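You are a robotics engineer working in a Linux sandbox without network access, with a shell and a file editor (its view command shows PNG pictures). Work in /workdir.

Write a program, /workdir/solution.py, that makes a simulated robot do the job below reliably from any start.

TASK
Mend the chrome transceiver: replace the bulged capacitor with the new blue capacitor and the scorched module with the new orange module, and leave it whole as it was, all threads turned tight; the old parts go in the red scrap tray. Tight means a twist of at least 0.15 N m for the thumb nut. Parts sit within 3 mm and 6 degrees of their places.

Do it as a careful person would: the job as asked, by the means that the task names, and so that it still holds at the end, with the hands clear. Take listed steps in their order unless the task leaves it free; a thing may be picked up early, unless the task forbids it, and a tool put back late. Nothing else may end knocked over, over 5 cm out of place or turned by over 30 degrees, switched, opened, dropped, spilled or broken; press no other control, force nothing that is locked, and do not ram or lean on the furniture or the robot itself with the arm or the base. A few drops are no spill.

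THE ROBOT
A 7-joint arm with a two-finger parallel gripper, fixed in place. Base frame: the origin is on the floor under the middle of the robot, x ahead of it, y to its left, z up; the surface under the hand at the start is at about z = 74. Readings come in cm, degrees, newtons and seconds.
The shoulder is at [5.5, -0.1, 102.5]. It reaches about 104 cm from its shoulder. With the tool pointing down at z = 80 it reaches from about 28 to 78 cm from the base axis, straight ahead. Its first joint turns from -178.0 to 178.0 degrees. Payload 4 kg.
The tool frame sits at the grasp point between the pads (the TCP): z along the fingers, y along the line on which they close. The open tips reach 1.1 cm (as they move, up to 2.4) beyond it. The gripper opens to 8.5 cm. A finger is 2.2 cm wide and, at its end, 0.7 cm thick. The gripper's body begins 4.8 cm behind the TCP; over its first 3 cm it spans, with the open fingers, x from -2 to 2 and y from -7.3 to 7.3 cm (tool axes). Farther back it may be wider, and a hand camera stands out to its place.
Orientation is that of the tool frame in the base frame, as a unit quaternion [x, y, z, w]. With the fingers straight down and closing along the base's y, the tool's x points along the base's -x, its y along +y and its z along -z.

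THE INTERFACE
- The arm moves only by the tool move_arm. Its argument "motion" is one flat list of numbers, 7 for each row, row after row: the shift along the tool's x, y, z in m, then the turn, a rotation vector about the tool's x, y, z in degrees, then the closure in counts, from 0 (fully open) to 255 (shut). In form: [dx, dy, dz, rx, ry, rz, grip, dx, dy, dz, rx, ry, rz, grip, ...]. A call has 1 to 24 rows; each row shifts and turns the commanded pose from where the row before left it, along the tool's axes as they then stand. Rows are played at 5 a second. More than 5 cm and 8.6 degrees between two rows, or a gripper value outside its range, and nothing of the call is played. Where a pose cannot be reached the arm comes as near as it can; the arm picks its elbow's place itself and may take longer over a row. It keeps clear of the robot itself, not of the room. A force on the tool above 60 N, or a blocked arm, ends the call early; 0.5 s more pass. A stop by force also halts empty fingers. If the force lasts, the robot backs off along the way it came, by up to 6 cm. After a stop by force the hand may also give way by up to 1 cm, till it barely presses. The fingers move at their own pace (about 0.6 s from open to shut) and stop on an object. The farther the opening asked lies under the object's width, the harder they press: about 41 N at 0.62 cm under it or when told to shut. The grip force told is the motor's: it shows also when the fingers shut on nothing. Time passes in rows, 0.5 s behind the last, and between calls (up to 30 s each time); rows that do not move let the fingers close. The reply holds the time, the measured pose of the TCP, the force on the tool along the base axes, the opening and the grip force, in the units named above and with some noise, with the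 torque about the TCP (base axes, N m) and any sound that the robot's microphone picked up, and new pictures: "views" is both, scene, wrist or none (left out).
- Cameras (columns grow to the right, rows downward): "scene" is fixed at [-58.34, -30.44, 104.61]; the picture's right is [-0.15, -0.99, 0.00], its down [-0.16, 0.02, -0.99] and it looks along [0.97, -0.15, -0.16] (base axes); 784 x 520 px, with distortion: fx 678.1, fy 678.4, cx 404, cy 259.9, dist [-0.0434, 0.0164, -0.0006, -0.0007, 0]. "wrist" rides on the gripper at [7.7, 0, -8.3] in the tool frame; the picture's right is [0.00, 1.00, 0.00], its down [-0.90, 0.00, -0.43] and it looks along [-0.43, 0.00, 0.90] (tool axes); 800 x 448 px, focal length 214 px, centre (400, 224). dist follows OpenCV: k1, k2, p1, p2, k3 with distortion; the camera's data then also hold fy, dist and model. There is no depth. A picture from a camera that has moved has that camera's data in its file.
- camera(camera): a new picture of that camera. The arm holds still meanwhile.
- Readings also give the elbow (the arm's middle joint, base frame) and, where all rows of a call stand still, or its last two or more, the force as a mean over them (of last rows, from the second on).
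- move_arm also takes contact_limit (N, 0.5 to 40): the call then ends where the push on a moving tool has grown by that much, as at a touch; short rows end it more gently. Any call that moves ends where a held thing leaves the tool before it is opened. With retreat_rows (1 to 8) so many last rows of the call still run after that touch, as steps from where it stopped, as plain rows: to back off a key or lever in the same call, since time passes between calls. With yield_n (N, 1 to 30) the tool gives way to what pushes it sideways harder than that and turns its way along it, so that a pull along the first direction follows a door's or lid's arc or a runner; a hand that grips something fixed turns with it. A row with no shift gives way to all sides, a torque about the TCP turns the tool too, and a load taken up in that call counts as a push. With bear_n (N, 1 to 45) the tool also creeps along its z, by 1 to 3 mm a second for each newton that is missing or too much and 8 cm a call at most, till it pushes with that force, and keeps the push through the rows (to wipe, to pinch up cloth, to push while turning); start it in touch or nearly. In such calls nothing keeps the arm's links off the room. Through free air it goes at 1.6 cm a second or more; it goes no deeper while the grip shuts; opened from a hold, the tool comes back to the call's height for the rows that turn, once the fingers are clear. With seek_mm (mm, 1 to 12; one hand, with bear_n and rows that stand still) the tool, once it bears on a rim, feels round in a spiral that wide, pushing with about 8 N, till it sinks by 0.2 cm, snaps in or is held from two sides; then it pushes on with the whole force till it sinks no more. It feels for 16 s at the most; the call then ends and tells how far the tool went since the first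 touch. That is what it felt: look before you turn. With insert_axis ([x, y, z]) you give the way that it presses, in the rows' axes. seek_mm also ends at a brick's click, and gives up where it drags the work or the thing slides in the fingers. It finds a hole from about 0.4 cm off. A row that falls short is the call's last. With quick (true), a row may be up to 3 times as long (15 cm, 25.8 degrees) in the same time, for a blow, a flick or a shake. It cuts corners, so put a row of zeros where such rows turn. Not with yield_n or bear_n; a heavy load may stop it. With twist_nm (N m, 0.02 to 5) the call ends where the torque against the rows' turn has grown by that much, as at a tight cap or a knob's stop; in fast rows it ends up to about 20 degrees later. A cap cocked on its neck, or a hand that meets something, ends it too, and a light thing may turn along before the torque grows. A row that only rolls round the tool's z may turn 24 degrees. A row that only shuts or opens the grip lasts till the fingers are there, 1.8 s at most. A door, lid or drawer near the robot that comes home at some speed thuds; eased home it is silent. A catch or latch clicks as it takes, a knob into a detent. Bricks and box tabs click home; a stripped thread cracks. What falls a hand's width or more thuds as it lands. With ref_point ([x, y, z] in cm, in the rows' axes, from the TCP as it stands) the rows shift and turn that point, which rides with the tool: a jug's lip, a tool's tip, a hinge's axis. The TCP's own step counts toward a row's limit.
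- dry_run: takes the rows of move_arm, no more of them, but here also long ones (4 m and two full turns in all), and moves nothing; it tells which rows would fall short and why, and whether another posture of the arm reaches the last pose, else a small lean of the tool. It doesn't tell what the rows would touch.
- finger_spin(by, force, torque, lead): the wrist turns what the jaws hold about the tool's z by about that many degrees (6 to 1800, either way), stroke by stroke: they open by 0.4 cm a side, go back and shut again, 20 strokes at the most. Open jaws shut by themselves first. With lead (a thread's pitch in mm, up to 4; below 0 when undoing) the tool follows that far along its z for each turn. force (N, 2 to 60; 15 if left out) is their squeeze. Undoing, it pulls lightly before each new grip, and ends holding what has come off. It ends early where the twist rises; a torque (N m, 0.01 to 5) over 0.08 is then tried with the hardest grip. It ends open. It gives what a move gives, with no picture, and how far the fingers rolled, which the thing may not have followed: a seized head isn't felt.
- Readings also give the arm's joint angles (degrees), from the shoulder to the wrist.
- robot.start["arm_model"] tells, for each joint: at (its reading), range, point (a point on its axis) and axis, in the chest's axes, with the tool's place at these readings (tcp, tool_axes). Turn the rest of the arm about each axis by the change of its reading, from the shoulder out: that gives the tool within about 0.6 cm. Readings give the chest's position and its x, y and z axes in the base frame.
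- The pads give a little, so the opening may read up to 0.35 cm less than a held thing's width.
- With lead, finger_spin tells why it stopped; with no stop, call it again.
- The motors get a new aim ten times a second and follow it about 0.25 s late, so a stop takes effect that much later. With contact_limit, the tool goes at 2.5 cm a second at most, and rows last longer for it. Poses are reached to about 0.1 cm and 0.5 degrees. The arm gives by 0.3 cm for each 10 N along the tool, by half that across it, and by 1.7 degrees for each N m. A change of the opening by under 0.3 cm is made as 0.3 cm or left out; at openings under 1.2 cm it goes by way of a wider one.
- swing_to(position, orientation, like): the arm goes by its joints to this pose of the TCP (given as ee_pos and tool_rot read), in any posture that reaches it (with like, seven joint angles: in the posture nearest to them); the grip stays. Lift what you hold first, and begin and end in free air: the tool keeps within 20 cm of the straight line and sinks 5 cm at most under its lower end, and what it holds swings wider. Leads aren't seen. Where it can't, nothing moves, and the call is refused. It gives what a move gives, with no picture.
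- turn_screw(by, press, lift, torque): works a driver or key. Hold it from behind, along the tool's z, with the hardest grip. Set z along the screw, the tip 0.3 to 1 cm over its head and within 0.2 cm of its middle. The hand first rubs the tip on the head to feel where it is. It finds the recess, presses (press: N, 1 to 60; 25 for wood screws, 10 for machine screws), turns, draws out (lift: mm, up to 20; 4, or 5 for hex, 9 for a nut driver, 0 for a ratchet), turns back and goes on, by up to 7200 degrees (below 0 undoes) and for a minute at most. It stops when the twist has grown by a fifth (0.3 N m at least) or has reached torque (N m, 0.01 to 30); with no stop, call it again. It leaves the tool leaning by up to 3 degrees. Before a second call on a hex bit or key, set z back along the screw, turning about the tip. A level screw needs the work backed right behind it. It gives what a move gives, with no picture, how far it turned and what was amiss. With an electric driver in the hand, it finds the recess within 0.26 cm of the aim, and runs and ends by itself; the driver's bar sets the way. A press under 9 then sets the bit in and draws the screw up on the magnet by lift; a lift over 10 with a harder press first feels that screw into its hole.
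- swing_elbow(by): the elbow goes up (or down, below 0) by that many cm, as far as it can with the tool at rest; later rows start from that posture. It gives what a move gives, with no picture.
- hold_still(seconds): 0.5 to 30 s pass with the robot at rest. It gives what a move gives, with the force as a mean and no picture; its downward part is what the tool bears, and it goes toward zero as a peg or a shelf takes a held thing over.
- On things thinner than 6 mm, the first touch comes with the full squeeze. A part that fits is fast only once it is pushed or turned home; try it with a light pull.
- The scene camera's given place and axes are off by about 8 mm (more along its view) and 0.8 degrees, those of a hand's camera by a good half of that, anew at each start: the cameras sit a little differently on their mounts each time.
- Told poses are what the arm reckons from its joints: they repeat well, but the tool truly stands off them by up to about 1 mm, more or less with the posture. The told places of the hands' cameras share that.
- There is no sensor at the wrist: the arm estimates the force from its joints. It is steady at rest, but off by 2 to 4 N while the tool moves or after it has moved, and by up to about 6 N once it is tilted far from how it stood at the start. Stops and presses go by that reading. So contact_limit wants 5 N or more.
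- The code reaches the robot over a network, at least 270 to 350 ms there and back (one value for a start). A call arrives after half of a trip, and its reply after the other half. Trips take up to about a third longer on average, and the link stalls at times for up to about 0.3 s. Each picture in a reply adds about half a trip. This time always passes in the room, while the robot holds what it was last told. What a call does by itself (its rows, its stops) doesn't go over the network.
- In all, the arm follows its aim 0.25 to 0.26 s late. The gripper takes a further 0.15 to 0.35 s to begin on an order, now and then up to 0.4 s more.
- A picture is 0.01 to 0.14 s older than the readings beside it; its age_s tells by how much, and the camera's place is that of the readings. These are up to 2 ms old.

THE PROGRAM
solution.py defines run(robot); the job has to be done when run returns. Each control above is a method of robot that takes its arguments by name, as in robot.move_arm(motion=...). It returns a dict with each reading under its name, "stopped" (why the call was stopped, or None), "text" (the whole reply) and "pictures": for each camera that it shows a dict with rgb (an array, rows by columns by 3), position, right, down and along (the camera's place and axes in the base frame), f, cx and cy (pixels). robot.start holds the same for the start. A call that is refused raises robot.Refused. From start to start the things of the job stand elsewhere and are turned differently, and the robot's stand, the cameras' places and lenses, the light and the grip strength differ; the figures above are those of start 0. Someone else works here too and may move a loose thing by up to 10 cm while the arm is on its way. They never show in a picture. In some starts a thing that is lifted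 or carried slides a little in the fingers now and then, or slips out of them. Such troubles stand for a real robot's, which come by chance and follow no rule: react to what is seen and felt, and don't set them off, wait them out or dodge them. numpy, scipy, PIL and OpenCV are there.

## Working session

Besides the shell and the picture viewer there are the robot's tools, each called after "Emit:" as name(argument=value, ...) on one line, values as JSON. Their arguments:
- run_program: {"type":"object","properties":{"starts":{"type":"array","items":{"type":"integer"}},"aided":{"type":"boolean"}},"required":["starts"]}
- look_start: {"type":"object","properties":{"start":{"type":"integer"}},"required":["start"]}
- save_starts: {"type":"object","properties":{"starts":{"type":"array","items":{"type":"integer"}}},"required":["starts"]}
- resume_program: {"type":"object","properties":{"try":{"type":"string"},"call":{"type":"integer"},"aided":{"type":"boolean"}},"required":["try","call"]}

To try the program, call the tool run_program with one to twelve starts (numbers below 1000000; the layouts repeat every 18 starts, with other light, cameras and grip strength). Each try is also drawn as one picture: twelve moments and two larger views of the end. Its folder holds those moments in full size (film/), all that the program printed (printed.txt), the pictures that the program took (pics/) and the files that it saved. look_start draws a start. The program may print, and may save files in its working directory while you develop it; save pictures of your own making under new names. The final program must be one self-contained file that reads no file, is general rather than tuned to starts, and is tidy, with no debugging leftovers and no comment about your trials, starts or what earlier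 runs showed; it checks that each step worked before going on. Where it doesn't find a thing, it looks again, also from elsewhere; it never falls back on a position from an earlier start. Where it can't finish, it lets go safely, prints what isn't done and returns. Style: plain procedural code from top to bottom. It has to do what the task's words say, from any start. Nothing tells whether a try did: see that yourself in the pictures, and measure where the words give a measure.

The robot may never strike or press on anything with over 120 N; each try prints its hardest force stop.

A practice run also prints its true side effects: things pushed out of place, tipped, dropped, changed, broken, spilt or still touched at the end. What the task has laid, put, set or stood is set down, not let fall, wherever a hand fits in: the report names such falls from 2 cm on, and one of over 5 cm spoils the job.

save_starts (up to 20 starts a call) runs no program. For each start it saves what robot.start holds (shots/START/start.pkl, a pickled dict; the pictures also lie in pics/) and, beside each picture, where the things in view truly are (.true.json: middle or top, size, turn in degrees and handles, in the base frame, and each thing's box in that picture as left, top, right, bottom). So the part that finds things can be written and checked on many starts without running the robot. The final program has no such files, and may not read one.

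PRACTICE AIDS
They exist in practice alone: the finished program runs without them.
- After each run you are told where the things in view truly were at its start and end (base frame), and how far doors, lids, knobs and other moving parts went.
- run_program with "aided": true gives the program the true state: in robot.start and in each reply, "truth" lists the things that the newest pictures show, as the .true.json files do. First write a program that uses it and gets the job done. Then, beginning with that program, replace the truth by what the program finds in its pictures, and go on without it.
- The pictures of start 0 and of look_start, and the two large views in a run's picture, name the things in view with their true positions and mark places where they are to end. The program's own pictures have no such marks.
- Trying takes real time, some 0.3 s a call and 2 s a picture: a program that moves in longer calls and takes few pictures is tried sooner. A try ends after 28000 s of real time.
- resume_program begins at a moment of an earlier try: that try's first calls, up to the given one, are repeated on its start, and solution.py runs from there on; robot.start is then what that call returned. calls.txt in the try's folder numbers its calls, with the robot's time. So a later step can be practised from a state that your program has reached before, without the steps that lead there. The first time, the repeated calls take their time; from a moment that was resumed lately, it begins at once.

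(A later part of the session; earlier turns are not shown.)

```bash
cd /workdir; cat src/c_see.py
```

```text
# ---------------------------------------------------------------- pictures

# What a thing shows of itself: the tone of its pixels and its convex pieces. Of a chrome thing only
# the top counts, since its sides mirror the bench.
LOOKS = {
    "cover": ("thing", [rectangle(21.5, 16.4, 1.4)]),
    "fallen cover": ("grey", [rectangle(21.5, 16.4, 1.4)]),
    "far cover": ("dim", [rectangle(21.5, 16.4, 1.4)]),
    "chassis": ("green", [rectangle(20.4, 15.75, 6.0)]),
    "nut": ("grey", [circle(2.7, 1.8, 2.5)]),
    "tipped nut": ("grey", [circle(2.7, NUT_NECK[1], 2.5), circle(NUT_NECK[0], 0, NUT_NECK[1])]),
    "speaker": ("grey", [rectangle(6.0, 4.4, 0.2, 1.5), rectangle(10.2, 2.2, 0.2)]),
    "tipped speaker": ("grey", [rectangle(6.0, 4.4, 0.2, 1.6), rectangle(10.2, 2.2, 0, 0.2)]),
    "can": ("grey", [rectangle(4.9, 4.1, 3.1)]),
    "can on end": ("grey", [rectangle(0, 4.1, 0, 3.1) - (2.45, 0, 0)]),
    "can on side": ("grey", [rectangle(4.9, 0, 0, 3.1) + (0, 2.05, 0)]),
    "new capacitor": ("grey", [circle(1.45, 2.4)]),
    "tipped capacitor": ("blue", [circle(1.8, PINS, 2.35)]),
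    "old capacitor": ("dull", [circle(1.8, 0, 2.6)]),
    "tipped old capacitor": ("dull", [circle(1.8, PINS, 2.55)]),
    "new module": ("orange", [rectangle(3.0, 2.0, 0, 2.4)]),
    "tipped module": ("orange", [rectangle(3.0, 2.0, PINS, 2.4)]),
    "old module": ("dull", [rectangle(3.0, 2.0, 0, 2.4)]),
    "tray": ("red", [rectangle(*TRAY[:2], TRAY[2])]),
    "block": ("wood", [rectangle(*BLOCK[:2], 0, BLOCK[2])]),
}


def ways_to_rest(name):
    """The ways in which a thing may come to rest: (its looks, its pose on the level z = 0, the turns to try)."""
    on_end, on_side, inverted, half_turn = pose(tilt=90), pose(roll=90), pose(tilt=180), range(0, 180, 6)
    ways = [("nut" if name in NUTS else name, pose(), [0] if is_round(name) else half_turn)]
    if name in NUTS:
        ways += [("tipped nut", inverted, [0])]
        ways += [("tipped nut", turn, [yaw - 15, yaw, yaw + 15]) for turn in (on_end, pose(tilt=63)) for yaw in range(0, 360, 45)]
    elif name == "new capacitor":
        ways += [("tipped capacitor", on_end, half_turn), ("tipped capacitor", inverted, [0])]
    elif name == "old capacitor":
        ways += [("tipped old capacitor", on_end, half_turn)]
    elif name.endswith("module"):
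        ways += [("tipped module" if name == "new module" else name, turn, half_turn) for turn in (on_end, on_side)]
    elif name == "can":
        ways += [("can on end", on_end, half_turn), ("can on side", on_side, half_turn)]
    elif name == "speaker":
        ways += [("tipped speaker", turn, half_turn) for turn in (inverted, on_side, pose(yaw=180) @ on_side)]
    return [(kind, resting(name, turn), yaws) for kind, turn, yaws in ways]


def view_of(reply):
    """The hand camera's picture in a reply, with what is needed to measure in it."""
    picture = reply["pictures"]["wrist"]
    told = np.eye(4)
    told[:3] = np.column_stack([picture[key] for key in ("right", "down", "along", "position")])
    return SimpleNamespace(rgb=picture["rgb"].astype(np.float32), told=told, focal=picture["f"], tones={},
                           middle=np.array([picture["cx"], picture["cy"]]) - 0.5, opening=reply["width"],
                           from_tool=inv(told) @ S.world @ tool(), aim=S.aim)


def camera_of(view):
    return inv(S.world) @ view.told @ S.mount


def pixels_of(view, points, camera=None):
    local = carried(inv(camera_of(view) if camera is None else camera), points)
    return view.focal * local[..., :2] / np.maximum(local[..., 2:], 0.5) + view.middle


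def sample(image, pixels):
    pixels = np.clip(pixels, -100, 2000).astype(np.float32)
    return cv2.remap(image, pixels[..., 0], pixels[..., 1], cv2.INTER_LINEAR)


def ramp(value, low, high):
    return np.clip((value - low) / (high - low), 0, 1)


def balance_colours(view):
    """Set the gains that give the blue bench its standard tint, whatever the light."""
    colours = cv2.blur(view.rgb, (5, 5))[::4, ::4].reshape(-1, 3) + 6
    red, green, blue = colours.T
    blueness = (blue - red) / (blue + red)
    likely = (blueness > 0.08) & (blueness < 0.3) & (blue > 1.03 * green) & (green > 50)
    if likely.sum() > 200:
        bench = colours[likely & (abs(blueness - np.percentile(blueness[likely], 65)) < 0.015)]
        S.gains = (BENCH_TINT / np.median(bench / bench[:, 1:2], axis=0)).astype(np.float32)


def tone_of(view, tone):
    """For each pixel, from 0 to 1, how well it has the named tone."""
    if not view.tones:
        red, green, blue = ((cv2.GaussianBlur(view.rgb, (0, 0), 0.8) + 6) * S.gains).transpose(2, 0, 1)
        blueness, redness = (blue - red) / (blue + red), (red - green) / (red + green)
        yellowing = (green - blue) / np.maximum(red - blue, 10)
        tones = view.tones
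        tones["green"] = ramp((green - np.maximum(red, blue)) / green, 0.03, 0.18)
        tones["blue"] = ramp((blue - green) / blue, 0.27, 0.4)
        tones["bare"] = ramp(blueness, 0.15, 0.19) * ramp((blue - green) / blue, 0.06, 0.1) * (1 - tones["blue"])
        tones["thing"] = ramp(blueness, 0.18, 0.09)
        tones["warmth"], tones["light"] = ramp(blueness, 0, -1) + 0.01, green / 255
        warm = ramp(blueness, -0.08, -0.18)
        tones["grey"] = tones["thing"] * (1 - warm) * (1 - tones["green"])
        tones["red"] = ramp(redness, 0.12, 0.25) * ramp(yellowing, 0.25, 0.12)
        tones["wood"] = warm * ramp(yellowing, 0.15, 0.3)
        orange = tones["wood"] * np.maximum(ramp(redness, 0.1, 0.16), ramp(yellowing, 0.57, 0.5))
        level = np.average(blue, weights=tones["bare"] + 1e-6)
        glare = ramp(np.minimum(red, blue) / level, 1.0, 1.2)
        tones["bench"] = tones["bare"] * ramp((blue - green) / blue, 0.26, 0.22) * ramp(blue / level, 0.45, 0.6)
        tones["dim"] = tones["grey"] * (1 - 0.7 * ramp(np.minimum(red, blue) / level, 1.1, 1.35))
        tones["orange"] = np.maximum(orange, glare * cv2.dilate(orange, np.ones((25, 25))))
        tones["blue"] = np.maximum(tones["blue"], ramp((blue - green) / blue, 0.19, 0.23) * ramp((blue - green) / level, 0.25, 0.32))
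        tones["dull"] = 1 - np.maximum(tones["red"], tones["bare"])
    return view.tones[tone]


def changes_between(view, earlier, contrast):
    """For each pixel, from 0 to 1, how far it differs by that contrast from an earlier view from the same place."""
    now, before = (cv2.GaussianBlur(each.rgb, (0, 0), 1.0) + 10 for each in (view, earlier))
    now *= np.median(before / now, axis=(0, 1))
    near = np.ones((3, 3))
    ratio = np.maximum(now / cv2.dilate(before, near), cv2.erode(before, near) / now).max(axis=2)
    return ramp(ratio - 1, contrast / 3, contrast)


def fill_hull(mask, pixels, value=0):
    cv2.fillConvexPoly(mask, cv2.convexHull(np.clip(pixels, -3000, 3000).round().astype(np.int32)), value)


def clear_of(view, boxes=()):
    """Mask of the pixels that show neither the hand nor one of the boxes."""
    mask = np.ones(view.rgb.shape[:2], np.float32)
    points = hand_points(view.opening)
    fingers, knuckles = points[:, 2] > -2, (points[:, 2] < -1) & (points[:, 2] > -7.5)
    palm = knuckles & (points[:, 2] < -4.6)
    for part in [part & (side * points[:, 1] > 0) for part in (fingers, knuckles) for side in (-1, 1)] + [palm]:
        fill_hull(mask, pixels_of(view, carried(view.from_tool, points[part]), S.mount))
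    mask = cv2.erode(mask, np.ones((9, 9)), borderValue=0)
    for frame, length, width, height in boxes:
        fill_hull(mask, pixels_of(view, carried(frame, rectangle(length + 0.3, width + 0.3, 0, height))))
    return mask


def ground_grid(corner, cell, shape, z):
    columns, rows = np.meshgrid(np.arange(shape[1]), np.arange(shape[0]))
    return np.dstack([corner[0] + cell * columns, corner[1] + cell * rows, np.full(shape, z)])


def search(view, kind, near, radius, yaws, boxes=(), tone=None):
    """Slide and turn the thing's outline over the picture. Gives how well it fits at best, and where."""
    tone = tone or LOOKS[kind][0]
    pieces = [carried(pose(*-near[:2, 3], 0) @ near, piece) for piece in LOOKS[kind][1]]
    level = pieces[0][:, 2].max() * 0.75 + pieces[0][:, 2].min() * 0.25
    eye = camera_of(view)[:3, 3] - (*near[:2, 3], 0)
    outlines = [[eye[:2] + (carried(pose(yaw=yaw), piece) - eye)[:, :2] * (eye[2] - level) / (eye[2] - piece[:, 2:])
                 for piece in pieces] for yaw in yaws]
    extent = max(norm(piece, axis=1).max() for outline in outlines for piece in outline)
    cell, border = max(extent / 36, 0.1), 0.7 + extent / 12
    half, reach = int((extent + border) / cell) + 1, int(radius / cell)
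    size = 2 * (half + reach) + 1
    corner = near[:2, 3] - cell * (half + reach)
    pixels = pixels_of(view, ground_grid(corner, cell, (size, size), level))
    seen = sample(clear_of(view, boxes), pixels)
    shown = sample(tone_of(view, tone), pixels) * seen
    if S.bench is not None:
        over_bench = np.zeros_like(shown)
        fill_hull(over_bench, (S.bench - corner) / cell, 1)
        shown *= over_bench
    best = -1.0, near
    for yaw, outline in zip(yaws, outlines):
        inside = np.zeros((2 * half + 1, 2 * half + 1), np.uint8)
        for piece in outline:
            fill_hull(inside, piece / cell + half, 1)
        around = (cv2.distanceTransform(1 - inside, cv2.DIST_L2, 3) * cell < border) & (inside == 0)
        fit = 0
        for region, sign in ((inside, 1), (around, -1)):
            weights = (region / region.sum()).astype(np.float32)
            share = cv2.matchTemplate(seen, weights, cv2.TM_CCORR)
            unseen = np.maximum(0.6 - share, 0)
            fit = fit + sign * (cv2.matchTemplate(shown, weights, cv2.TM_CCORR) + unseen * (sign < 0)) / (share + unseen)
        _, top, _, (column, row) = cv2.minMaxLoc(fit)
        if top > best[0]:
            spot = near[:2, 3] + cell * (np.array([column, row]) - reach)
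            best = top, pose(*spot, 0, yaw) @ pose(*-near[:2, 3], 0) @ near
    return best


def outline_of(view, pieces, frame):
    """Points on the thing's outline as the view shows it, in the thing's frame, and the way out at each."""
    flat = [pixels_of(view, carried(frame, piece)).astype(np.float32) for piece in pieces]
    points, normals = [], []
    for index, piece in enumerate(pieces):
        corners = cv2.convexHull(flat[index], returnPoints=False).ravel()
        for first, second in zip(corners, np.roll(corners, -1)):
            side = flat[index][second] - flat[index][first]
            count = int(np.clip(norm(side) / 3, 1, 60))
            for share in (np.arange(count) + 0.5) / count:
                points.append(piece[first] + share * (piece[second] - piece[first]))
                normals.append(np.array([side[1], -side[0]]) / max(norm(side), 1e-6))
    points, normals = np.array(points), np.array(normals)
    outside = pixels_of(view, carried(frame, points)) + normals
    free = [all(cv2.pointPolygonTest(cv2.convexHull(piece), tuple(map(float, spot)), False) < 0 for piece in flat)
            for spot in outside]
    return points[free], normals[free]


def edges_of(view, pieces, tone, frame, reach, mask):
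    """Where the picture has the outline's points, up to reach pixels off. Also gives how many are in view."""
    points, normals = outline_of(view, pieces, frame)
    pixels = pixels_of(view, carried(frame, points))
    steps = np.arange(-reach - 3, reach + 3.1, 0.5)
    lines = pixels[:, None] + steps[:, None] * normals[:, None]
    colours = sum(sample(view.rgb, lines + side * normals[:, None, ::-1] * (1, -1)) for side in (-1, 0, 1)) / 3
    if tone == "green":
        colours = colours @ [[-1], [2], [-1]]
    slope = norm(colours[:, 8:-4] - colours[:, 4:-8], axis=2)
    in_view = sample(mask, lines)
    in_view = np.minimum(in_view[:, :-12], in_view[:, 12:]) > 0.9
    tones = sample(tone_of(view, tone), lines)
    change = np.maximum(tones[:, :-12] - tones[:, 12:], 0) * in_view
    rows, at = np.arange(len(points)), np.argmax((np.sqrt(slope) * change)[:, 1:-1], axis=1) + 1
    for _ in range(3):
        at = np.clip(at + np.sign(slope[rows, at + 1] - slope[rows, at - 1]).astype(int)
                     * (np.maximum(slope[rows, at + 1], slope[rows, at - 1]) > slope[rows, at]), 1, slope.shape[1] - 2)
    before, peak, after = (slope[rows, at + k] for k in (-1, 0, 1))
    found = (change[rows, at] > 0.3) & (peak > 5) & (peak >= np.maximum(before, after))
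    offsets = steps[at + 6] + 0.25 * (after - before) / np.maximum(2 * peak - before - after, 1e-6)
    edges = (pixels + offsets[:, None] * normals)[found]
    return points[found], edges, normals[found], in_view[:, in_view.shape[1] // 2].sum()


def twist(values):
    result = pose(*values[:3])
    result[:3, :3] = Rotation.from_rotvec(values[3:], degrees=True).as_matrix()
    return result


def fit_outline(views, kind, frame, reaches=(5, 3, 2), boxes=(), tone=None, rise_by=0.0, lean_by=0.0, calibrate=False):
    """Fit a thing's outline to the edges in the views. Gives its pose and the share of the outline that agrees.

    The thing slides and turns on its level; it may also be off in height by rise_by and lean by
    lean_by. With calibrate, the camera's true seat on the hand is worked out at the same time.
    """
    tone, pieces = tone or LOOKS[kind][0], LOOKS[kind][1]
    masks = [clear_of(view, boxes) for view in views]
    start, mount = frame, S.mount
    spread = np.array([5, 5, rise_by, lean_by, lean_by, 30] + calibrate * [0.5, 0.5, 0.5, 0.5, 0.5, 0.5])

    def placed(values):
        values = values * spread
        about = pose(*start[:3, 3])
        return about @ twist(values[:6]) @ inv(about) @ start, mount @ twist(values[6:]) if calibrate else mount

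    def misses(values):
        thing, seat = placed(values)
        return np.concatenate([((pixels_of(view, carried(thing, points), inv(S.world) @ view.told @ seat) - edges)
                                * normals).sum(axis=1) for view, (points, edges, normals, _) in zip(views, matches)])

    values = np.zeros(len(spread))
    for reach in reaches:
        matches = [edges_of(view, pieces, tone, frame, reach, mask) for view, mask in zip(views, masks)]
        for _ in range(4):
            miss = misses(values)
            slopes = np.column_stack([(misses(values + 1e-3 * unit) - miss) / 1e-3 for unit in np.eye(len(values))])
            weighted = slopes.T / (1 + (miss / (0.25 * reach)) ** 2) / 4
            values = values - np.linalg.solve(weighted @ slopes + np.eye(len(values)), weighted @ miss + values)
        frame, S.mount = placed(values)
    return frame, (abs(misses(values)) < 1.2).sum() / max(sum(match[3] for match in matches), 8)
```

```bash
cd /workdir; cat src/d_plan.py
```

```text
# ---------------------------------------------------------------- room for the hand and the parts

def hand_points(opening):
    """Points on the outside of the hand, in the tool frame."""
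    half = opening / 2
    tip = np.interp(opening, [3, 4, 6, FULL_OPENING], [2.4, 2.26, 1.9, 1.1])
    slabs = [(-1.1, 1.1, (half, half + 0.7), tip), (-1.9, 1.9, (half + 1, half + 2, half + 3), -2.2),
             (-1.9, 1.9, (half + 4,), -4.5), (-2, 2, (6.9,), -7), (-2, 2, (0, 2, 4.3), -4.8)]
    slabs += [(-1.1, 1.1, (half, half + 0.7, half + 1.35), z) for z in (tip - 0.5, 0.5, -0.6, -1.7)]
    slabs += [(-5.4, 0, (0, 1.6), z) for z in (-8.3, -12)] + [(6, 9.6, (0, 1.4), z) for z in (-8, -11.6)]
    slabs += [(-3.7, 3.7, (0, 3), z) for z in (-10, -14, -19, -24)] + [(0, 8, (0, 4.5), -13.7)]
    return np.array([(x, side * y, z) for back, front, ys, z in slabs
                     for x in np.linspace(back, front, 5) for y in ys for side in (-1, 1)])


def footprint(length, width, z=0.0):
    return np.array([(x * length / 2, y * width / 2, z) for x in np.linspace(-1, 1, 7) for y in np.linspace(-1, 1, 7)])


def walls_of(frame, length, width, height, wall):
    return ([(frame @ pose(side * (length - wall) / 2), wall, width, height) for side in (-1, 1)]
            + [(frame @ pose(0, side * (width - wall) / 2), length, wall, height) for side in (-1, 1)])


def boxes_of(name, frame):
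    """A loose thing as upright boxes: (pose, length, width, height)."""
    if name == "tray":
        return walls_of(frame, *TRAY, 0.6)
    if is_upright(frame):
        return [(frame, *PARTS[name].size)] + ([(frame, *HANDLE)] if name == "cover" else [])
    level = pose(yaw=yaw_of(frame))
    points = carried(inv(level) @ frame, solid_of(name))
    low, high = points.min(axis=0), points.max(axis=0)
    return [(level @ pose(*(low + high)[:2] / 2, low[2]), *(high - low))]


def obstacles(leave_out=None):
    """All that the hand must keep clear of, as boxes."""
    boxes = [(S.chassis @ pose(0, -(CHASSIS[1] + KNOBS) / 2), CHASSIS[0] - 3, KNOBS, 4.5), *S.fixtures]
    boxes += [(S.chassis @ pose(PARTS[name].seat[0]), 1.4, 1.4, 7.4) for name in NUTS]
    if "cover" in S.seated:
        boxes.append((S.chassis, *CHASSIS))
    else:
        boxes += walls_of(S.chassis, *OPEN_CHASSIS, 0.4) + [(S.chassis, *OPEN_CHASSIS[:2], BOARD)]
        boxes += [(at_height(seat_of("speaker"), BENCH) @ pose(side * 4.1), 1.0, 1.0, 5.0) for side in (-1, 1)]
        boxes += [(seat_of("can"), 4.9, 4.1, 0.5), (seat_of("new capacitor"), 2.2, 2.2, 0.5)]
        boxes += [(S.chassis @ pose(x, y), 1.0, 1.0, BOARD + 1.2) for x, y in SMALL_COMPONENTS]
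    for name, frame in places().items():
        if name != leave_out:
            boxes += boxes_of(name, frame)
    return boxes


def clearance(points, boxes):
    """The least distance from the points to the boxes, each taken as standing on the bench."""
    least = np.inf
    for frame, length, width, height in boxes:
        local = carried(inv(frame), points)
        out = np.column_stack([abs(local[:, 0]) - length / 2, abs(local[:, 1]) - width / 2, local[:, 2] - height])
        least = min(least, (norm(np.maximum(out, 0), axis=1) + np.minimum(out.max(axis=1), 0)).min())
    return least


def hand_room(goal, opening, boxes):
    """How much room the hand has at goal; below zero it would touch something or can't get there."""
    if posture(goal) is None or posture(at_height(goal, CRUISE)) is None:
        return -9.0
    points = carried(goal, hand_points(opening))
    behind = (BEHIND + BEHIND_SLOPE * (points[:, 2] - BENCH) - points[:, 1]).min()
    return min(clearance(points, boxes), behind, 5 * (points[:, 2].min() - BENCH))


def upright_grasps(name, frame):
    """Grasps of a standing part. That of no cost is the one for putting it in."""
    part = PARTS[name]
    turns = range(0, 360, 15 if is_round(name) else 90 if name.endswith(("module", "can")) else 180)
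    offsets = [(0, 0)] if is_round(name) else product((0, 0.8, -0.8), (0, 0.5))
    for (aside, higher), turn, tilt in product(offsets, turns, (0, -12, 12, -24, 24, -36, 36)):
        crosswise = not is_round(name) and turn % 180 == 90
        goal = frame @ pose(yaw=turn) @ hand_pose(aside, 0, part.hold - 1.4 + higher, 0, tilt) @ pose(z=-1.4)
        cost = abs(tilt) / 150 + (abs(aside) + higher) / 8 + 0.01 * crosswise
        yield Grasp(goal, part.size[0] if crosswise else part.pinch, cost and cost + 0.4, pose())


def tip_pose(x, lift, yaw, tilt):
    """The tool with the middle of its fingertips at x, and their lower corners at the height lift."""
    return hand_pose(x, 0, lift + 1.1 * np.sin(np.radians(abs(tilt))), yaw, tilt) @ pose(z=-FINGERTIP)


def plain_grasps(name, frame):
    """Grasps by which a part is moved just as it lies; one that is askew to it may turn it a little."""
    box, length, width, height = boxes_of(name, frame)[0]
    way = pose() if is_upright(frame) else resting(name, frame)
    shifts, lifts = np.linspace(-1, 1, 5) * (2 if length > 6 else 1), np.arange(max(height - 2.4, 0.25), height - 0.7, 0.3)
    for turn, tilt, shift, lift in product(range(0, 360, 15), (0, -15, 15, -30, 30), shifts, lifts):
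        along, across = (width, length) if 45 < turn % 180 < 135 else (length, width)
        askew = np.radians(abs((turn + 45) % 90 - 45)) * (is_lying(frame) or not is_round(name))
        span = across * np.cos(askew) + min(along, across + 1) * np.sin(askew)
        rolls_out = is_round(name) and is_lying(frame) and not 45 < turn % 180 < 135 and lift > width / 2 - 0.3
        if across < 6 and askew < 0.6 and not rolls_out:
            cost = PLAIN + askew + abs(tilt) / 150 + abs(shift) / along + abs(height - 2.1 - lift) / 3 + 0.2 * (across > along)
            yield Grasp(box @ pose(yaw=turn) @ tip_pose(shift, lift, 0, tilt), span, cost, way)


def righting_grasps(name, frame):
    """Slanting grasps that leave room to set a tipped part down a quarter turn nearer to upright."""
    box, length, width, height = boxes_of(name, frame)[0]
    for turn in range(0, 360, 30 if is_round(name) and not is_lying(frame) else 90):
        side = box @ pose(yaw=turn)
        if is_lying(frame) and side[:3, 0] @ frame[:3, 2] > -0.5:
            continue
        along, across = (width, length) if turn % 180 == 90 else (length, width)
        after = pose() if is_lying(frame) else resting(name, pose(tilt=90) @ inv(side) @ frame)
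        for (yaw, tilt), lift in product(((180, -28), (180, -35), (180, -42), (0, 45)), (0.25, 0.5)):
            x = min(along / 2, 1.2) - 0.35 - 1.1 * np.cos(np.radians(tilt))
            cost = 0.2 + abs(abs(tilt) - 38) / 100 + lift / 2 + tilt / 900
            yield Grasp(side @ tip_pose(x, lift + max(height - 3, 0), yaw, tilt), across, cost, after)


def toppling_grasps(name, frame):
    """Grasps by which a tipped flat part is set down leaning so far that it sinks onto its foot."""
    if is_lying(frame):
        leaning = resting(name, pose(roll=45 * np.sign(frame[2, 1])))
        yield from (grasp._replace(cost=grasp.cost - 0.7, way=leaning) for grasp in plain_grasps(name, frame) if grasp.cost < 1.2)
        return
    box, _, width, _ = boxes_of(name, frame)[0]
    for turn, tilt in product((0, 180), (50, 56, 62)):
        side = box @ pose(yaw=turn)
        leaning = pose(-3) @ resting(name, pose(tilt=112) @ inv(side) @ frame)
        yield Grasp(side @ tip_pose(-1.2, 0.25, 0, tilt), width, 0.3 + abs(tilt - 56) / 100, leaning)


def useful_grasps(name, frame):
    """The grasps that bring a part nearer to where it belongs."""
    if is_upright(frame):
        return upright_grasps(name, frame)
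    if name.startswith("old"):
        return plain_grasps(name, frame)
    return toppling_grasps(name, frame) if name == "speaker" else righting_grasps(name, frame)


def best_grasp(name, frame, grasps, play_rooms):
    """The grasp with the most room and its opening, or None twice where none has room.

    If it can, it lies across the last one, which sets a part straight, differs from those that failed,
    and takes the part the same way round as it came out of its seat.
    """
    boxes, best = obstacles(name), (-np.inf, None, None)
    for grasp, play_room in product(sorted(grasps, key=lambda grasp: grasp.cost), play_rooms):
        opening = min(grasp.width + play_room, FULL_OPENING)
        merit = 0.1 * play_room - grasp.cost - 0.15 * abs(grasp.goal[:3, 1] @ S.pinched_along.get(name, np.zeros(3)))
        merit -= 0.4 * sum(abs(goal[:3, 1] @ grasp.goal[:3, 1]) > 0.9 and goal[:3, 2] @ grasp.goal[:3, 2] > 0.98 for goal in S.missed)
        merit -= 0.1 * (name in ("can", "speaker", "cover") and grasp.goal[:3, 0] @ frame[:3, 0] < 0)
        room = hand_room(grasp.goal, opening, boxes) if merit + 0.8 > best[0] else -9.0
        closing = (hand_room(grasp.goal, width, boxes) for width in np.arange(grasp.width - 1, opening, 0.3))
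        if room > -0.1 and all(left > -0.1 for left in closing):
            merit += min(room, 0.8) - abs(posture(grasp.goal)[6]) / 2000
            turns_it = 0 < grasp.cost < PLAIN and not is_upright(frame)
            if merit > best[0] and not (turns_it and free_spot(name, inv(grasp.goal) @ frame, opening + 0.5, grasp.way) is None):
                best = merit, grasp, opening
    return best[1:]


def best_stroke(name, frame):
    """How the shut fingertips can draw a part from a tight place: their poses at the start and the end, or None."""
    box, length, width, height = boxes_of(name, frame)[0]
    boxes, core, best = obstacles(name), carried(box, footprint(length - 1.2, width - 1.2, 1.0)), (-np.inf, None)
    walls = [wall for wall in boxes if wall[0][2, 3] + wall[3] > box[2, 3] + 1.0 and clearance(core, [wall]) < 6]
    for heading, reach in product(range(0, 360, 15), (3.5, 2.5, 1.5)):
        way, steps = pose(yaw=heading)[:3, 0], np.arange(0, reach + 0.1, 0.5)
        rooms = np.array([[clearance(core + step * way, [wall]) for wall in walls] + [2.5] for step in steps])
        if (rooms < np.minimum(rooms[0], 0.7) - 0.1).any():
            continue
        for yaw, ahead, aside in product(range(0, 180, 30), (0, 0.4, 0.8), (0, 0.5, -0.5)):
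            tried = sum(norm((box[:3, 3] + reach * way - goal[:3, 3])[:2]) < 1 for goal in S.missed)
            merit = rooms[-1].min() - (ahead + abs(aside)) / 3 - tried
            spots = [box[:3, 3] + carried(pose(yaw=heading), np.array([ahead + step, aside, 0])) for step in steps]
            poses = [hand_pose(x, y, z + height + FINGERTIP, yaw) for x, y, z in spots]
            if merit > best[0] and all(hand_room(goal, 0, boxes) > 0.2 for goal in poses):
                best = merit, (poses[0], poses[-1])
    return best[1]


def room_map(boxes):
    """For each cell of the bench map, how far it is from the nearest box or anything else but bare bench."""
    free = S.bare.astype(np.uint8)
    for frame, length, width, _ in boxes + [(S.place["tray"], *TRAY), (S.chassis, *CHASSIS)]:
        fill_hull(free, (carried(frame, rectangle(length, width, 0))[:, :2] - MAP_CORNER) / MAP_CELL)
    return cv2.distanceTransform(np.pad(free, 1), cv2.DIST_L2, 5)[1:-1, 1:-1] * MAP_CELL


def free_spot(name, grasp, opening, way):
    """Where a part that sits in the hand as grasp tells can rest in that way, with room to take it again.

    A part that could roll is kept away from the edge of the bench.
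    """
    length, width, _ = PARTS[name].size
    kept = [box for other, frame in S.kept_for.items() if other != name for box in boxes_of(other, frame)]
    for margin, spare, take_again in ((1.0, kept, True), (0.4, kept, True), (0.4, [], True), (0.4, [], False)):
        boxes = obstacles(name) + spare
        rooms = room_map(boxes)
        rows, columns = np.nonzero(rooms[::2, ::2] > width / 2 + margin - 0.5)
        spots = MAP_CORNER + 2 * MAP_CELL * np.column_stack([columns, rows])
        options = []
        for yaw in range(0, 360, 90 if name in ("cover", "speaker", "can") else 30):
            cells = (spots[:, None] + carried(pose(yaw=yaw), footprint(length, width))[:, :2] - MAP_CORNER) / MAP_CELL
            cells = np.clip(cells.round().astype(int), 0, np.array(rooms.shape[::-1]) - 1)
            room = rooms[cells[..., 1], cells[..., 0]].min(axis=1)
            turn = norm(turn_between(S.aim, pose(yaw=yaw) @ way @ inv(grasp)))
            merit = np.minimum(room, 3.0) - 0.05 * norm(spots - S.chassis[:2, 3], axis=1) - turn / 150
            merit += 0.25 * is_round(name) * np.minimum(spots[:, 1] - S.bench[:, 1].min(), 12)
            options += [(merit[index], *spots[index], yaw) for index in np.nonzero(room > margin)[0]]
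        for _, x, y, yaw in sorted(options, reverse=True):
            frame = pose(x, y, BENCH, yaw) @ way
            if x < LOOKOUT[0][0] + 4 or hand_room(frame @ inv(grasp), opening, boxes) < margin:
                continue
            if not take_again or any(cost <= (0 if is_upright(way) else 0.5) and hand_room(goal, pinch + 1.2, boxes) > margin
                                     for goal, pinch, cost, _ in useful_grasps(name, frame)):
                return frame
    return None


def tray_spot(name):
    """Where in the tray to stand the held part, clear of the rim and of what is there."""
    boxes, best = obstacles(), (-np.inf, None)
    body = np.vstack([footprint(*PARTS[name].size[:2]), footprint(*PARTS[name].size)])
    for tilt, x, y, yaw in product((0, 12, -12, 24, -24, 36, -36), np.arange(-3.5, 3.6), (-1.5, 0, 1.5), range(0, 360, 30)):
        frame = S.place["tray"] @ pose(x, y, TRAY_FLOOR + abs(tilt) / 45, yaw, tilt) @ S.way
        goal = frame @ inv(S.grasp)
        ease = 0.05 * abs(x) - abs(tilt) / 40 - norm(turn_between(S.aim, goal)) / 600
        if ease + 1.2 > best[0]:
            room = min(clearance(carried(frame, body), boxes), hand_room(goal, S.held_width + 0.8, boxes), 1.2)
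            if room > -0.5:
                best = best_of([best, (ease + room - (room < 0.2), frame)])
    if best[1] is None:
        raise Mishap("the tray is out of reach")
    return best[1]


def in_tray(name):
    return over_tray(middle_of(name, S.place[name])[:2])
```

View /workdir/v/a.png

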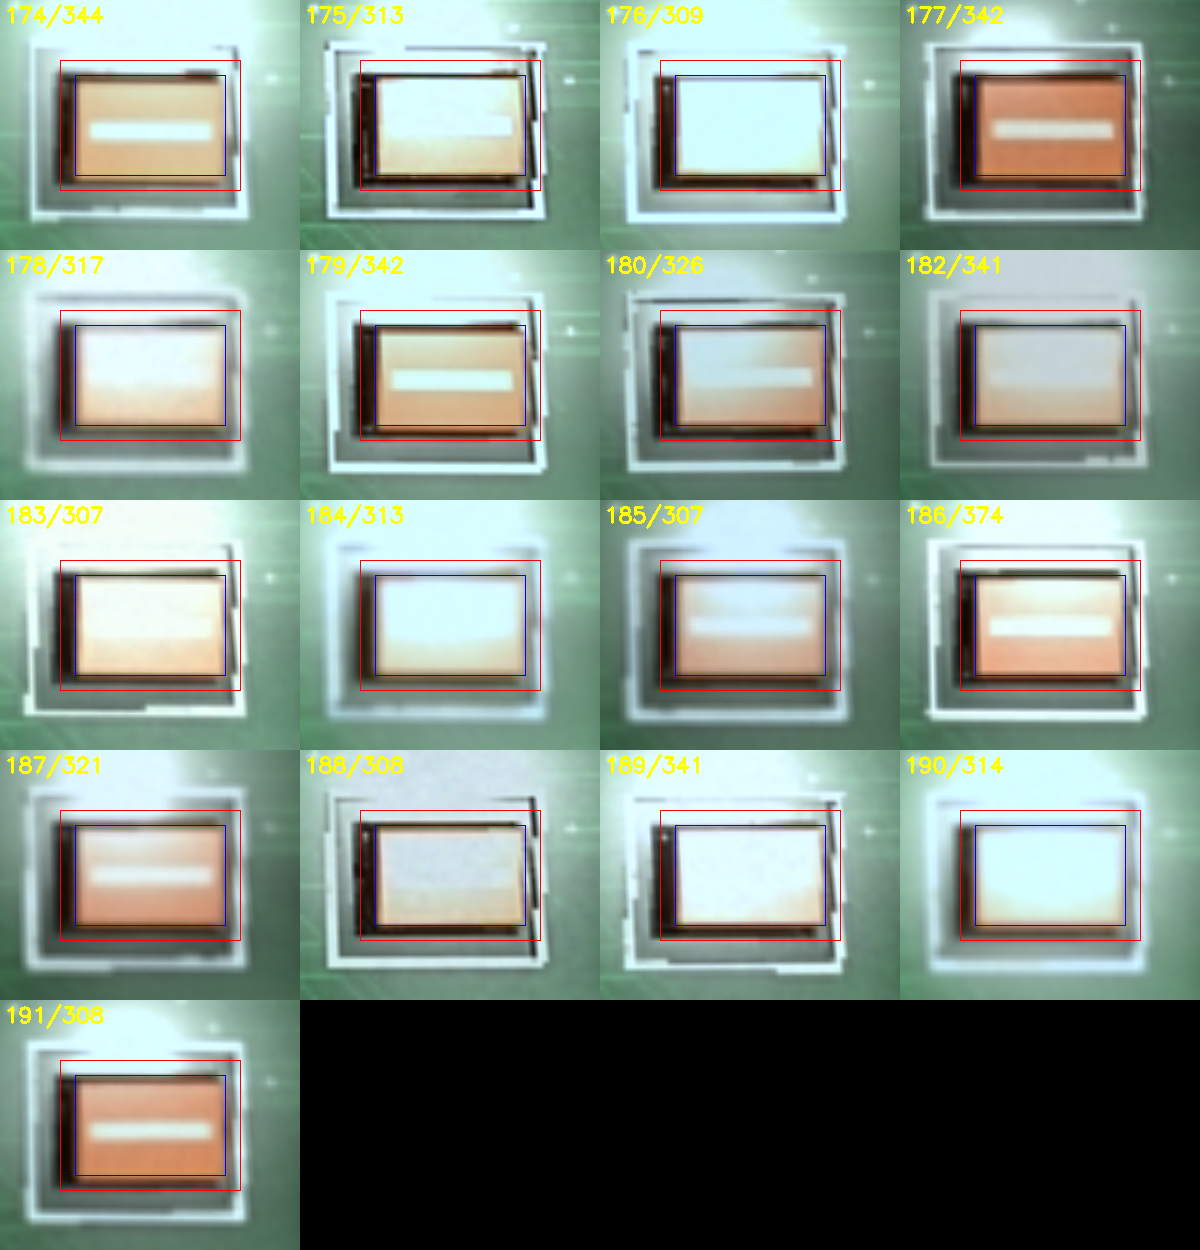

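```bash
cd /workdir; cat src/y_dev.py src/z_tail.py; echo -----; cat drops.py; echo ----; cat rp.py; echo ----; cat ev2.py
```

```text
# ---- dev: truth logging and stand-ins
import pickle, time
def lean_of(frame): return np.degrees(np.arccos(np.clip(abs(frame[2, 2]), 0, 1)))
def tip_of(frame): return np.degrees(np.arccos(np.clip(frame[2, 2], -1, 1)))
TN={'right nut':'thumb nut','left nut':'thumb nut','cover':'chrome cover','speaker':'loudspeaker','can':'screening can','old capacitor':'bulged capacitor','new capacitor':'blue capacitor','old module':'scorched module','new module':'orange module','tray':'red scrap tray','chassis':'transceiver chassis'}
LOG=open('log.txt','w',buffering=1)
def log(*a): LOG.write(' '.join(map(str,a))+'\n')
def show(F): return '%.2f %.2f %.2f yaw %.1f'%(*F[:3,3],yaw_of(F))
TRUTH=[None]; SHOTS=[]; TAG=['']
def truth_of(name,near):
    c=[(norm(carried(inv(S.world),np.array(t['centre']))-near),t) for t in TRUTH[0] or [] if t['name']==TN[name] and 'centre' in t]
    if not c: return None,None
    t=min(c,key=lambda a:a[0])[1]
    return carried(inv(S.world),np.array(t['centre'])),t
def versus(name,F):
    m=carried(F,np.array([0,-0.71,3.7])) if name=='chassis' else carried(F,np.array([0,0,2.2])) if name=='cover' else middle_of(name,F)
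    c,t=truth_of(name,m)
    if c is None: return 'no truth'
    return 'err %.2f %.2f %.2f dyaw %.1f tilt %s/%.0f'%(*(m-c),(yaw_of(S.world@F)-t['yaw']+45)%90-45,t['tilt'],tip_of(F))
_snap=snap
def snap():
    v=_snap(); TRUTH[0]=S.reply.get('truth')
    import inspect
    tag='/'.join([f.function for f in inspect.stack()[1:6] if f.function not in('g','look','find','persist','<genexpr>','<listcomp>')][:3])
    SHOTS.append(dict(tag=tag,name=TAG[0],tool=tool(),world=S.world,truth=TRUTH[0],width=S.reply['width'],time=S.reply['time_s'],call=S.robot.n,pic={k:v for k,v in S.reply['pictures']['wrist'].items() if k!='rgb'},
        state={k:(dict(x) if isinstance(x,dict) else set(x) if isinstance(x,set) else x) for k,x in vars(S).items() if k not in('robot','reply','bare','earlier')}))
    pickle.dump(SHOTS,open('shots.pkl','wb'))
    if hasattr(S,'bare'): np.save('bare.npy',S.bare)
    return v
_sight,_search,_fit=sight,search,fit_outline
def search(view,name,*a,**k):
    r=_search(view,name,*a,**k); log('      search',name,'%.2f'%r[0],show(r[1]),'t%.0f'%tip_of(r[1])); return r
def fit_outline(views,name,*a,**k):
    r=_fit(views,name,*a,**k); log('      fit',name,'%.2f'%r[1],show(r[0]),'t%.0f'%tip_of(r[0])); return r
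_locate,_fc=locate,find_chassis
def locate(name):
    TAG[0]=name; _locate(name)
def find_chassis():
    old=S.chassis; v=_fc(); log('   chassis',show(S.chassis),'moved %.2f'%gap_between(old,S.chassis),versus('chassis',S.chassis)); return v
def hand_log(name,when):
    TAG[0]=name; snap(); F=tool()@S.grasp
    m=carried(F,np.array([0,0,2.2])) if name=='cover' else middle_of(name,F); c,t=truth_of(name,m)
    if c is None: log('   inhand',when,name,'not seen'); return np.zeros(3)
    d=tool()[:3,:3].T@(c-m); log('   inhand',when,name,np.round(d,2),'tilt %s/%.0f'%(t['tilt'],tip_of(F)),'dyaw %.1f'%((yaw_of(S.world@F)-t['yaw']+45)%90-45),'w',S.reply['width']); return d
_travel=travel
def travel(goal):
    if S.held and S.lifted!=id(S.grasp) and TRUTH[0]: rise(); hand_log(S.held,'lifted'); S.lifted=id(S.grasp)
    import inspect
    f=inspect.stack()[1].function
    if FAULTS and S.held and f in('set_down','insert','snap_in'): drop(goal,f)
    _travel(goal)
    if S.held and TRUTH[0] and inspect.stack()[1].function in('insert','snap_in'): hand_log(S.held,'hover')
S.lifted=None
_lower=lower
def lower(goal,*a,**k):
    import inspect
    r=_lower(goal,*a,**k); f=inspect.stack()[1].function
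    if f in('feel_top','touch_seat'): log('   '+f,TAG[0],'%.2f'%(r-0.6))
    if f=='set_down': log('   '+f,TAG[0],'%.2f'%(r-0.8))
    return r
_feel=feel_in
def feel_in(force):
    z=tool()[2,3]; t=S.reply['time_s']; r=_feel(force)
    log('   feel_in',S.held,r,'snap' if S.snapped and S.held in LATCHED else '','sank %.2f left %.2f %.0fs'%(z-tool()[2,3],(tool()@S.grasp)[2,3]-seat_of(S.held)[2,3],S.reply['time_s']-t))
    if TRUTH[0]: hand_log(S.held,'felt')
    return r
_fit_tr,_ffc,_cot=find_change,find_fallen_cover,colour_on_top
def find_change(name):
    TAG[0]=name; F=_fit_tr(name); log('   locate-in',name,*(['none'] if F is None else [show(F),versus(name,F)])); return F
_rem=remember
def remember(name,F):
    old=S.place.get(name); _rem(name,F); F=S.place[name]
    log('   locate',name,show(F),'moved %.1f'%(-1 if old is None else norm(middle_of(name,F)-middle_of(name,old))),versus(name,F))
def find_fallen_cover():
    F=_ffc(); log('   locate-in cover',show(F),versus('cover',F)); return F
def colour_on_top(view,name,F):
    r=_cot(view,name,F); log('      colour',name,'%.2f'%r,'t%.0f'%tip_of(F)); return r
FAULTS=0.0
DROPPED=set(); RNG=[]
def drop(goal,f):
    name=S.held
    if not RNG: RNG.append(np.random.default_rng(int(abs(sum(S.robot.start['ee_pos']))*100+S.robot.start['pictures']['wrist']['rgb'].sum())))
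    g=RNG[0]; key=(name,f=='set_down')
    if key in DROPPED: return
    DROPPED.add(key)
    if g.random()>FAULTS: return
    fall(name,goal,f,g)
def fall(name,goal,f,g):
    rise(); share=g.uniform(0,1); way=goal[:3,3]-S.aim[:3,3]; way[2]=0
    low=f=='test' and g.random()<0.3
    if low: share=0 if name.startswith('old') else 1
    mid=pose(*(way*share))@S.aim
    if low and share: mid=goal
    if name not in('cover','speaker','can') and not low: mid=mid@pose(tilt=g.uniform(-15,15))
    if posture(mid) is None: return
    _travel(mid); step=mid[:3,:3].T@way/norm(way)*g.uniform(0,1.2)*g.integers(2)/100
    if low:
        step=step*0; move(at_height(S.aim,min(CRUISE,seat_grasp(name)[2,3]+PARTS[name].lead_in+g.uniform(0.7,4)))); mid=S.aim
    log('!! DROP',name,f,'share %.2f'%share,show(mid))
    S.robot.move_arm(motion=[float(x) for _ in range(4) for x in [*step,0,0,0,max(0,int(254*(1-(S.held_width+2)/FULL_OPENING)))]])
    play([[0]*6]*5)

SCENARIO=None and ['new capacitor','old module','new module','can','old capacitor','speaker','cover']
def scenario():
    persist(find_transceiver); persist(survey); keep_room(); persist(stand_up,"new capacitor")
    g=np.random.default_rng(int(S.robot.start['pictures']['wrist']['rgb'].sum()))
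    for name in (*NUTS,"cover","speaker","can"):
        test=name=='left nut' or (name=='cover' and g.random()<0.6)
        if test:
            persist(take_out,name); goal=at_height(free_spot(name,S.grasp,S.held_width+1,S.way)@inv(S.grasp),CRUISE); goal[:3,:3]=S.aim[:3,:3]
            try: fall(name,goal,'x',g)
            except Mishap: pass
        try: persist(lay_aside,name)
        except Stuck: log('!! RESULT',name,'FAILED'); raise
        if test: log('!! RESULT',name,'ok')
    for name in SCENARIO:
        try:
            if name.startswith('old'):
                persist(take_out,name); goal=at_height(S.place['tray']@pose(yaw=0)@inv(S.grasp),CRUISE); goal[:3,:3]=S.aim[:3,:3]
            else:
                persist(fetch,name); goal=at_height(over_seat(name),CRUISE)
            try: fall(name,goal,'test',g)
            except Mishap: pass
            if name.startswith('old'): persist(discard,name)
            else: persist(fetch,name); hand_log(name,'again'); persist(park,name)
            log('!! RESULT',name,'ok')
        except Stuck as e:
            log('!! RESULT',name,'FAILED',e); print('FAILED',name); S.fallen=None
            if not name.startswith(('old','new')): return
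            if S.held: withdraw()
            S.missed=[]; S.gone=getattr(S,'gone',[])+[name]
if SCENARIO:
    mend=scenario
    import builtins
    def print(*a,**k):
        if a[0] in('sim','FAILED') or 'Error' in str(a[0]): builtins.print(*a,**k)

def tumble(name,g):
    r,a=g.uniform(0,1)**1.5*4.5,g.uniform(0,360); top=CRUISE
    z=g.uniform(seat_grasp(name)[2,3]+PARTS[name].lead_in+2.5,top+2); z=min(z,top)
    if z<top-1: r=min(r,1.0)
    way=pose(yaw=a)[:3,0]
    mid=pose(*(way*r))@at_height(S.aim,z)@pose(yaw=g.uniform(-6,6)*r,tilt=g.uniform(-4,4),roll=g.uniform(-4,4))
    if posture(mid,FULL_STRETCH) is None: mid=at_height(S.aim,z)
    move(mid); step=mid[:3,:3].T@way*g.uniform(0,1.2)*(z>top-1)/100
    log('!! DROP',name,show(mid))
    S.robot.move_arm(motion=[float(x) for _ in range(4) for x in [*step,0,0,0,max(0,int(254*(1-(S.held_width+1.5)/FULL_OPENING)))]])
    S.reply=S.robot.move_arm(motion=[0.,0,0,0,0,0,255.]*5); note(S.reply)
PLAN=['can']*3+['-can']+['speaker']*4
def scenario2():
    persist(find_transceiver); persist(survey); keep_room()
    g=np.random.default_rng(int(S.robot.start['pictures']['wrist']['rgb'].sum()))
    for name in (*NUTS,"cover"): persist(lay_aside,name)
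    for name in PLAN:
        if name[0]=='-': persist(lay_aside,name[1:]); continue
        persist(take_out,name)
        try: tumble(name,g)
        except Mishap: pass
        try:
            persist(lay_aside,name); log('!! RESULT',name,'aside'); persist(install,name); log('!! RESULT',name,'ok'); print('ok',name)
        except Stuck: log('!! RESULT',name,'FAILED'); print('FAILED',name); return
if PLAN:
    mend=scenario2
    import builtins
    def print(*a,**k):
        if a[0] in('sim','FAILED') or 'Error' in str(a[0]): builtins.print(*a,**k)

# ---- dev logging
import traceback
class Spy:
    def __init__(s,r): s.r=r; s.n=0; s.start=r.start; s.Refused=r.Refused
    def __getattr__(s,k):
        f=getattr(s.r,k)
        def g(**kw):
            try: r=f(**kw)
            except s.Refused as e: log('!! REFUSED',k,str(e)[:200],np.round(kw.get('like',[])),S.reply['joint angles']); raise
            s.n+=1
            ex=[l[:160] for l in r['text'].split('\n') if not l.startswith(('chest','elbow','joint','tool_rot','time','ee_pos','contact_f','wrist_t','width','grasp','mean','stopped in row','stops so','truth','picture'))]
            if 'ee_pos' in r:
                T=pose(*r['ee_pos']); T[:3,:3]=Rotation.from_quat(r['tool_rot']).as_matrix(); T=inv(S.world)@T
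                o={a:b for a,b in kw.items() if a not in('motion','position','orientation','like')}
                log('%4d %6.1f %-5s %6.2f %6.2f %6.2f y%4.0f l%3.0f w%.2f F%s'%(s.n,r['time_s'],k[:5],*T[:3,3],np.degrees(np.arctan2(T[1,0],T[0,0])),lean_of(T),r['width'],np.round(S.world[:3,:3].T@r['contact_force']).astype(int)),'q3=%d'%r['joint angles'][2],o or '','STOP' if r['stopped'] else '',*ex)
            return r
        return g
def _wrap(n):
    f=globals()[n]
    def g(*a,**k):
        if a and isinstance(a[0],str): TAG[0]=a[0]
        log('>>',n,*[x for x in a if isinstance(x,str)]); t=time.process_time()
        try: return f(*a,**k)
        except (Mishap,Stuck) as e: log('!!',n,e); raise
        except Exception: log(traceback.format_exc()); raise
        finally:
            if time.process_time()-t>3 and n in('free_spot','best_grasp'): log('   cpu',n,round(time.process_time()-t,1))
    g.__name__=n; globals()[n]=g
for _n in 'take_out take_up park discard insert snap_in unscrew screw_down stand_up free_spot install lay_aside find_transceiver survey recover seize'.split(): _wrap(_n)
_run=run
def run(robot):
    t=time.time()
    try: _run(Spy(robot))
    except Exception: log(traceback.format_exc()); print(traceback.format_exc()[-600:])
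    print('sim',S.reply['time_s'],'real',round(time.time()-t),'cpu',round(time.process_time()))
-----
from rp import *
import glob,os
def cases(pattern,first_only=True):
    out=[]
    for d in sorted(glob.glob('runs/'+pattern)):
        r=os.path.basename(d); L=shots(r); last=None
        for i,s in enumerate(L):
            if s['tag'].startswith('find_chassis'): last=i; fresh=True
            if s['tag'].startswith('find_change') and (fresh or not first_only): out.append((r,s,L[last])); fresh=False
    return out
def crop(v,k=2,w=110,h=90):
    u=pixels_of(v,np.array([0,0,76.])).astype(int)
    c=np.pad(v.rgb*S.gains,((300,300),(300,300),(0,0)))[300+u[1]-h:300+u[1]+h,300+u[0]-w:300+u[0]+w]
    return cv2.resize((255*np.clip(c/255,0,1)**.8).astype(np.uint8)[:,:,::-1],None,fx=k,fy=k,interpolation=cv2.INTER_CUBIC),u-(w,h)
if __name__=='__main__':
    ims=[]
    for r,s,e in cases(sys.argv[1]):
        v=load(s); c,t=tr(s,s['name'],np.array([0,0,76])); im,_=crop(v,1.7,100,85)
        cv2.putText(im,'%s/%d t%s z%.1f'%(r[9:],s['call'],t['tilt'],c[2]),(4,18),0,.55,(0,255,255),2); ims.append(im)
    grid(ims,5)
----
# replay recorded shots through the current vision code
from vt import *
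import vt,re,sys
exec(open('/workdir/src/e_job.py').read())
Q=[]; VIEWS=[]
def nxt(*a,**k):
    s=Q.pop(0); keep=S.place; v=mkview(s); VIEWS.append(v); return v
vt.open_to=lambda w:None; vt.look=nxt; vt.snap=nxt; vt.travel=lambda g:None
OUT=[]
_settle=settle
def settle2(views,name,kind,frame):
    r=_settle(views,name,kind,frame); OUT.append('%s/t%.0f %.2f'%(kind[:10],tip_of(frame),r[1])); return r
vt.settle=settle2
_cot=colour_on_top
def cot(v,n,F):
    r=_cot(v,n,F); OUT.append('col t%.0f %.2f'%(tip_of(F),r)); return r
vt.colour_on_top=cot
def tr(s,name,near):
    c=[(norm(carried(inv(S.world),np.array(t['centre']))-near),t) for t in s['truth'] or [] if t['name']==TN[name] and 'centre' in t]
    if not c: return np.full(3,np.nan),{'tilt':None,'yaw':0}
    t=min(c,key=lambda a:a[0])[1]
    return carried(inv(S.world),np.array(t['centre'])),t
def at(run,call,tag):
    L=shots(run); i=[k for k,s in enumerate(L) if s['call']>=call and s['tag'].startswith(tag)][0]
    S.bare=np.load(f'runs/{run}/bare.npy')
    a=[s for s in L[:i] if s['tag'].startswith('find_chassis')][-1]; va=load(a); e=va,places()
    load(L[i]); S.earlier=e; Q[:]=L[i:]; VIEWS.clear(); OUT.clear(); return L[i]
def report(s,name,F):
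    if F is None: print('   none',OUT); return
    c,t=tr(s,name,middle_of(name,F)); print('   true',c,'err',middle_of(name,F)-c,'tilt',t['tilt'],round(tip_of(F)),'z',F[:3,2],OUT)
def try_grasp(name,F,grasps,rooms=(1.2,.6)):
    S.missed=[]; t0=time.process_time()
    try: g,o=best_grasp(name,F,grasps,rooms); print('   grasp',show(g.goal),'lean %.0f w %.1f o %.1f cost %.2f %.0fs'%(lean_of(g.goal),g.width,o,g.cost,time.process_time()-t0)); return g
    except Mishap as e: print('  ',e)
def meas(run,call,name,radius=12):
    s=at(run,call,'measure'); print(run,s['call'],name)
    near=middle_of(name,S.place[name]) if name in S.place else camera_of(mkview(s))[:3,3]
    c,t=tr(s,name,near)
    F=measure(name,c[:2],radius); report(s,name,F)
    if F is not None: try_grasp(name,F,[*useful_grasps(name,F),*plain_grasps(name,F)])
    return F
def chg(run,call,name):
    s=at(run,call,'find_change'); print(run,s['call'],name,'change')
    F=find_change(name); report(s,name,F)
    if F is not None: try_grasp(name,F,plain_grasps(name,F),(3,2,1.2,.6))
    return F
def crop(v,p,half=40,scale=3):
    c=pixels_of(v,np.array(p)).astype(int); im=(255*np.clip(v.rgb*S.gains/255,0,1)**0.75).astype(np.uint8)[:,:,::-1]
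    im=np.pad(im,((600,600),(600,600),(0,0)))[600+c[1]-half:600+c[1]+half,600+c[0]-half:600+c[0]+half]
    return cv2.resize(im,(128*scale,128*scale),interpolation=cv2.INTER_CUBIC)
def tags(run,a,b): print(run,' '.join('%d:%s'%(s['call'],s['tag'][:7]) for s in shots(run) if a<=s['call']<=b))
----
import sys,re,itertools
for r in sys.argv[1:]:
    print('==',r); t=''; out=[]; on=False
    for l in open(f'runs/{r}/log.txt'):
        m=re.match(r' *(\d+) +([\d.]+) ',l)
        if m: t=m.group(1)
        if 'DROP' in l: on=True
        if not on: continue
        if l.startswith('!!') and not l.startswith(('!! recover','!! lay_aside','!! take_up','!! install','!! discard','!! stand_up')): out.append((t,l.strip()[3:90]))
        elif l.startswith('   locate-in'): out.append((t,'  '+l.strip()[7:]))
        elif l.startswith('   locate') and 'tilt 0/0' not in l: out.append((t,'  '+l.strip()))
        elif 'inhand lifted' in l and 'tilt 0/0' not in l: out.append((t,'  '+l.strip()))
    seen={}
    for t,l in out:
        if 'DROP' in l: seen={}
        k=re.sub(r'[-\d.]+','',l); seen[k]=seen.get(k,0)+1
        if seen[k]<=3: print(t,l)
```

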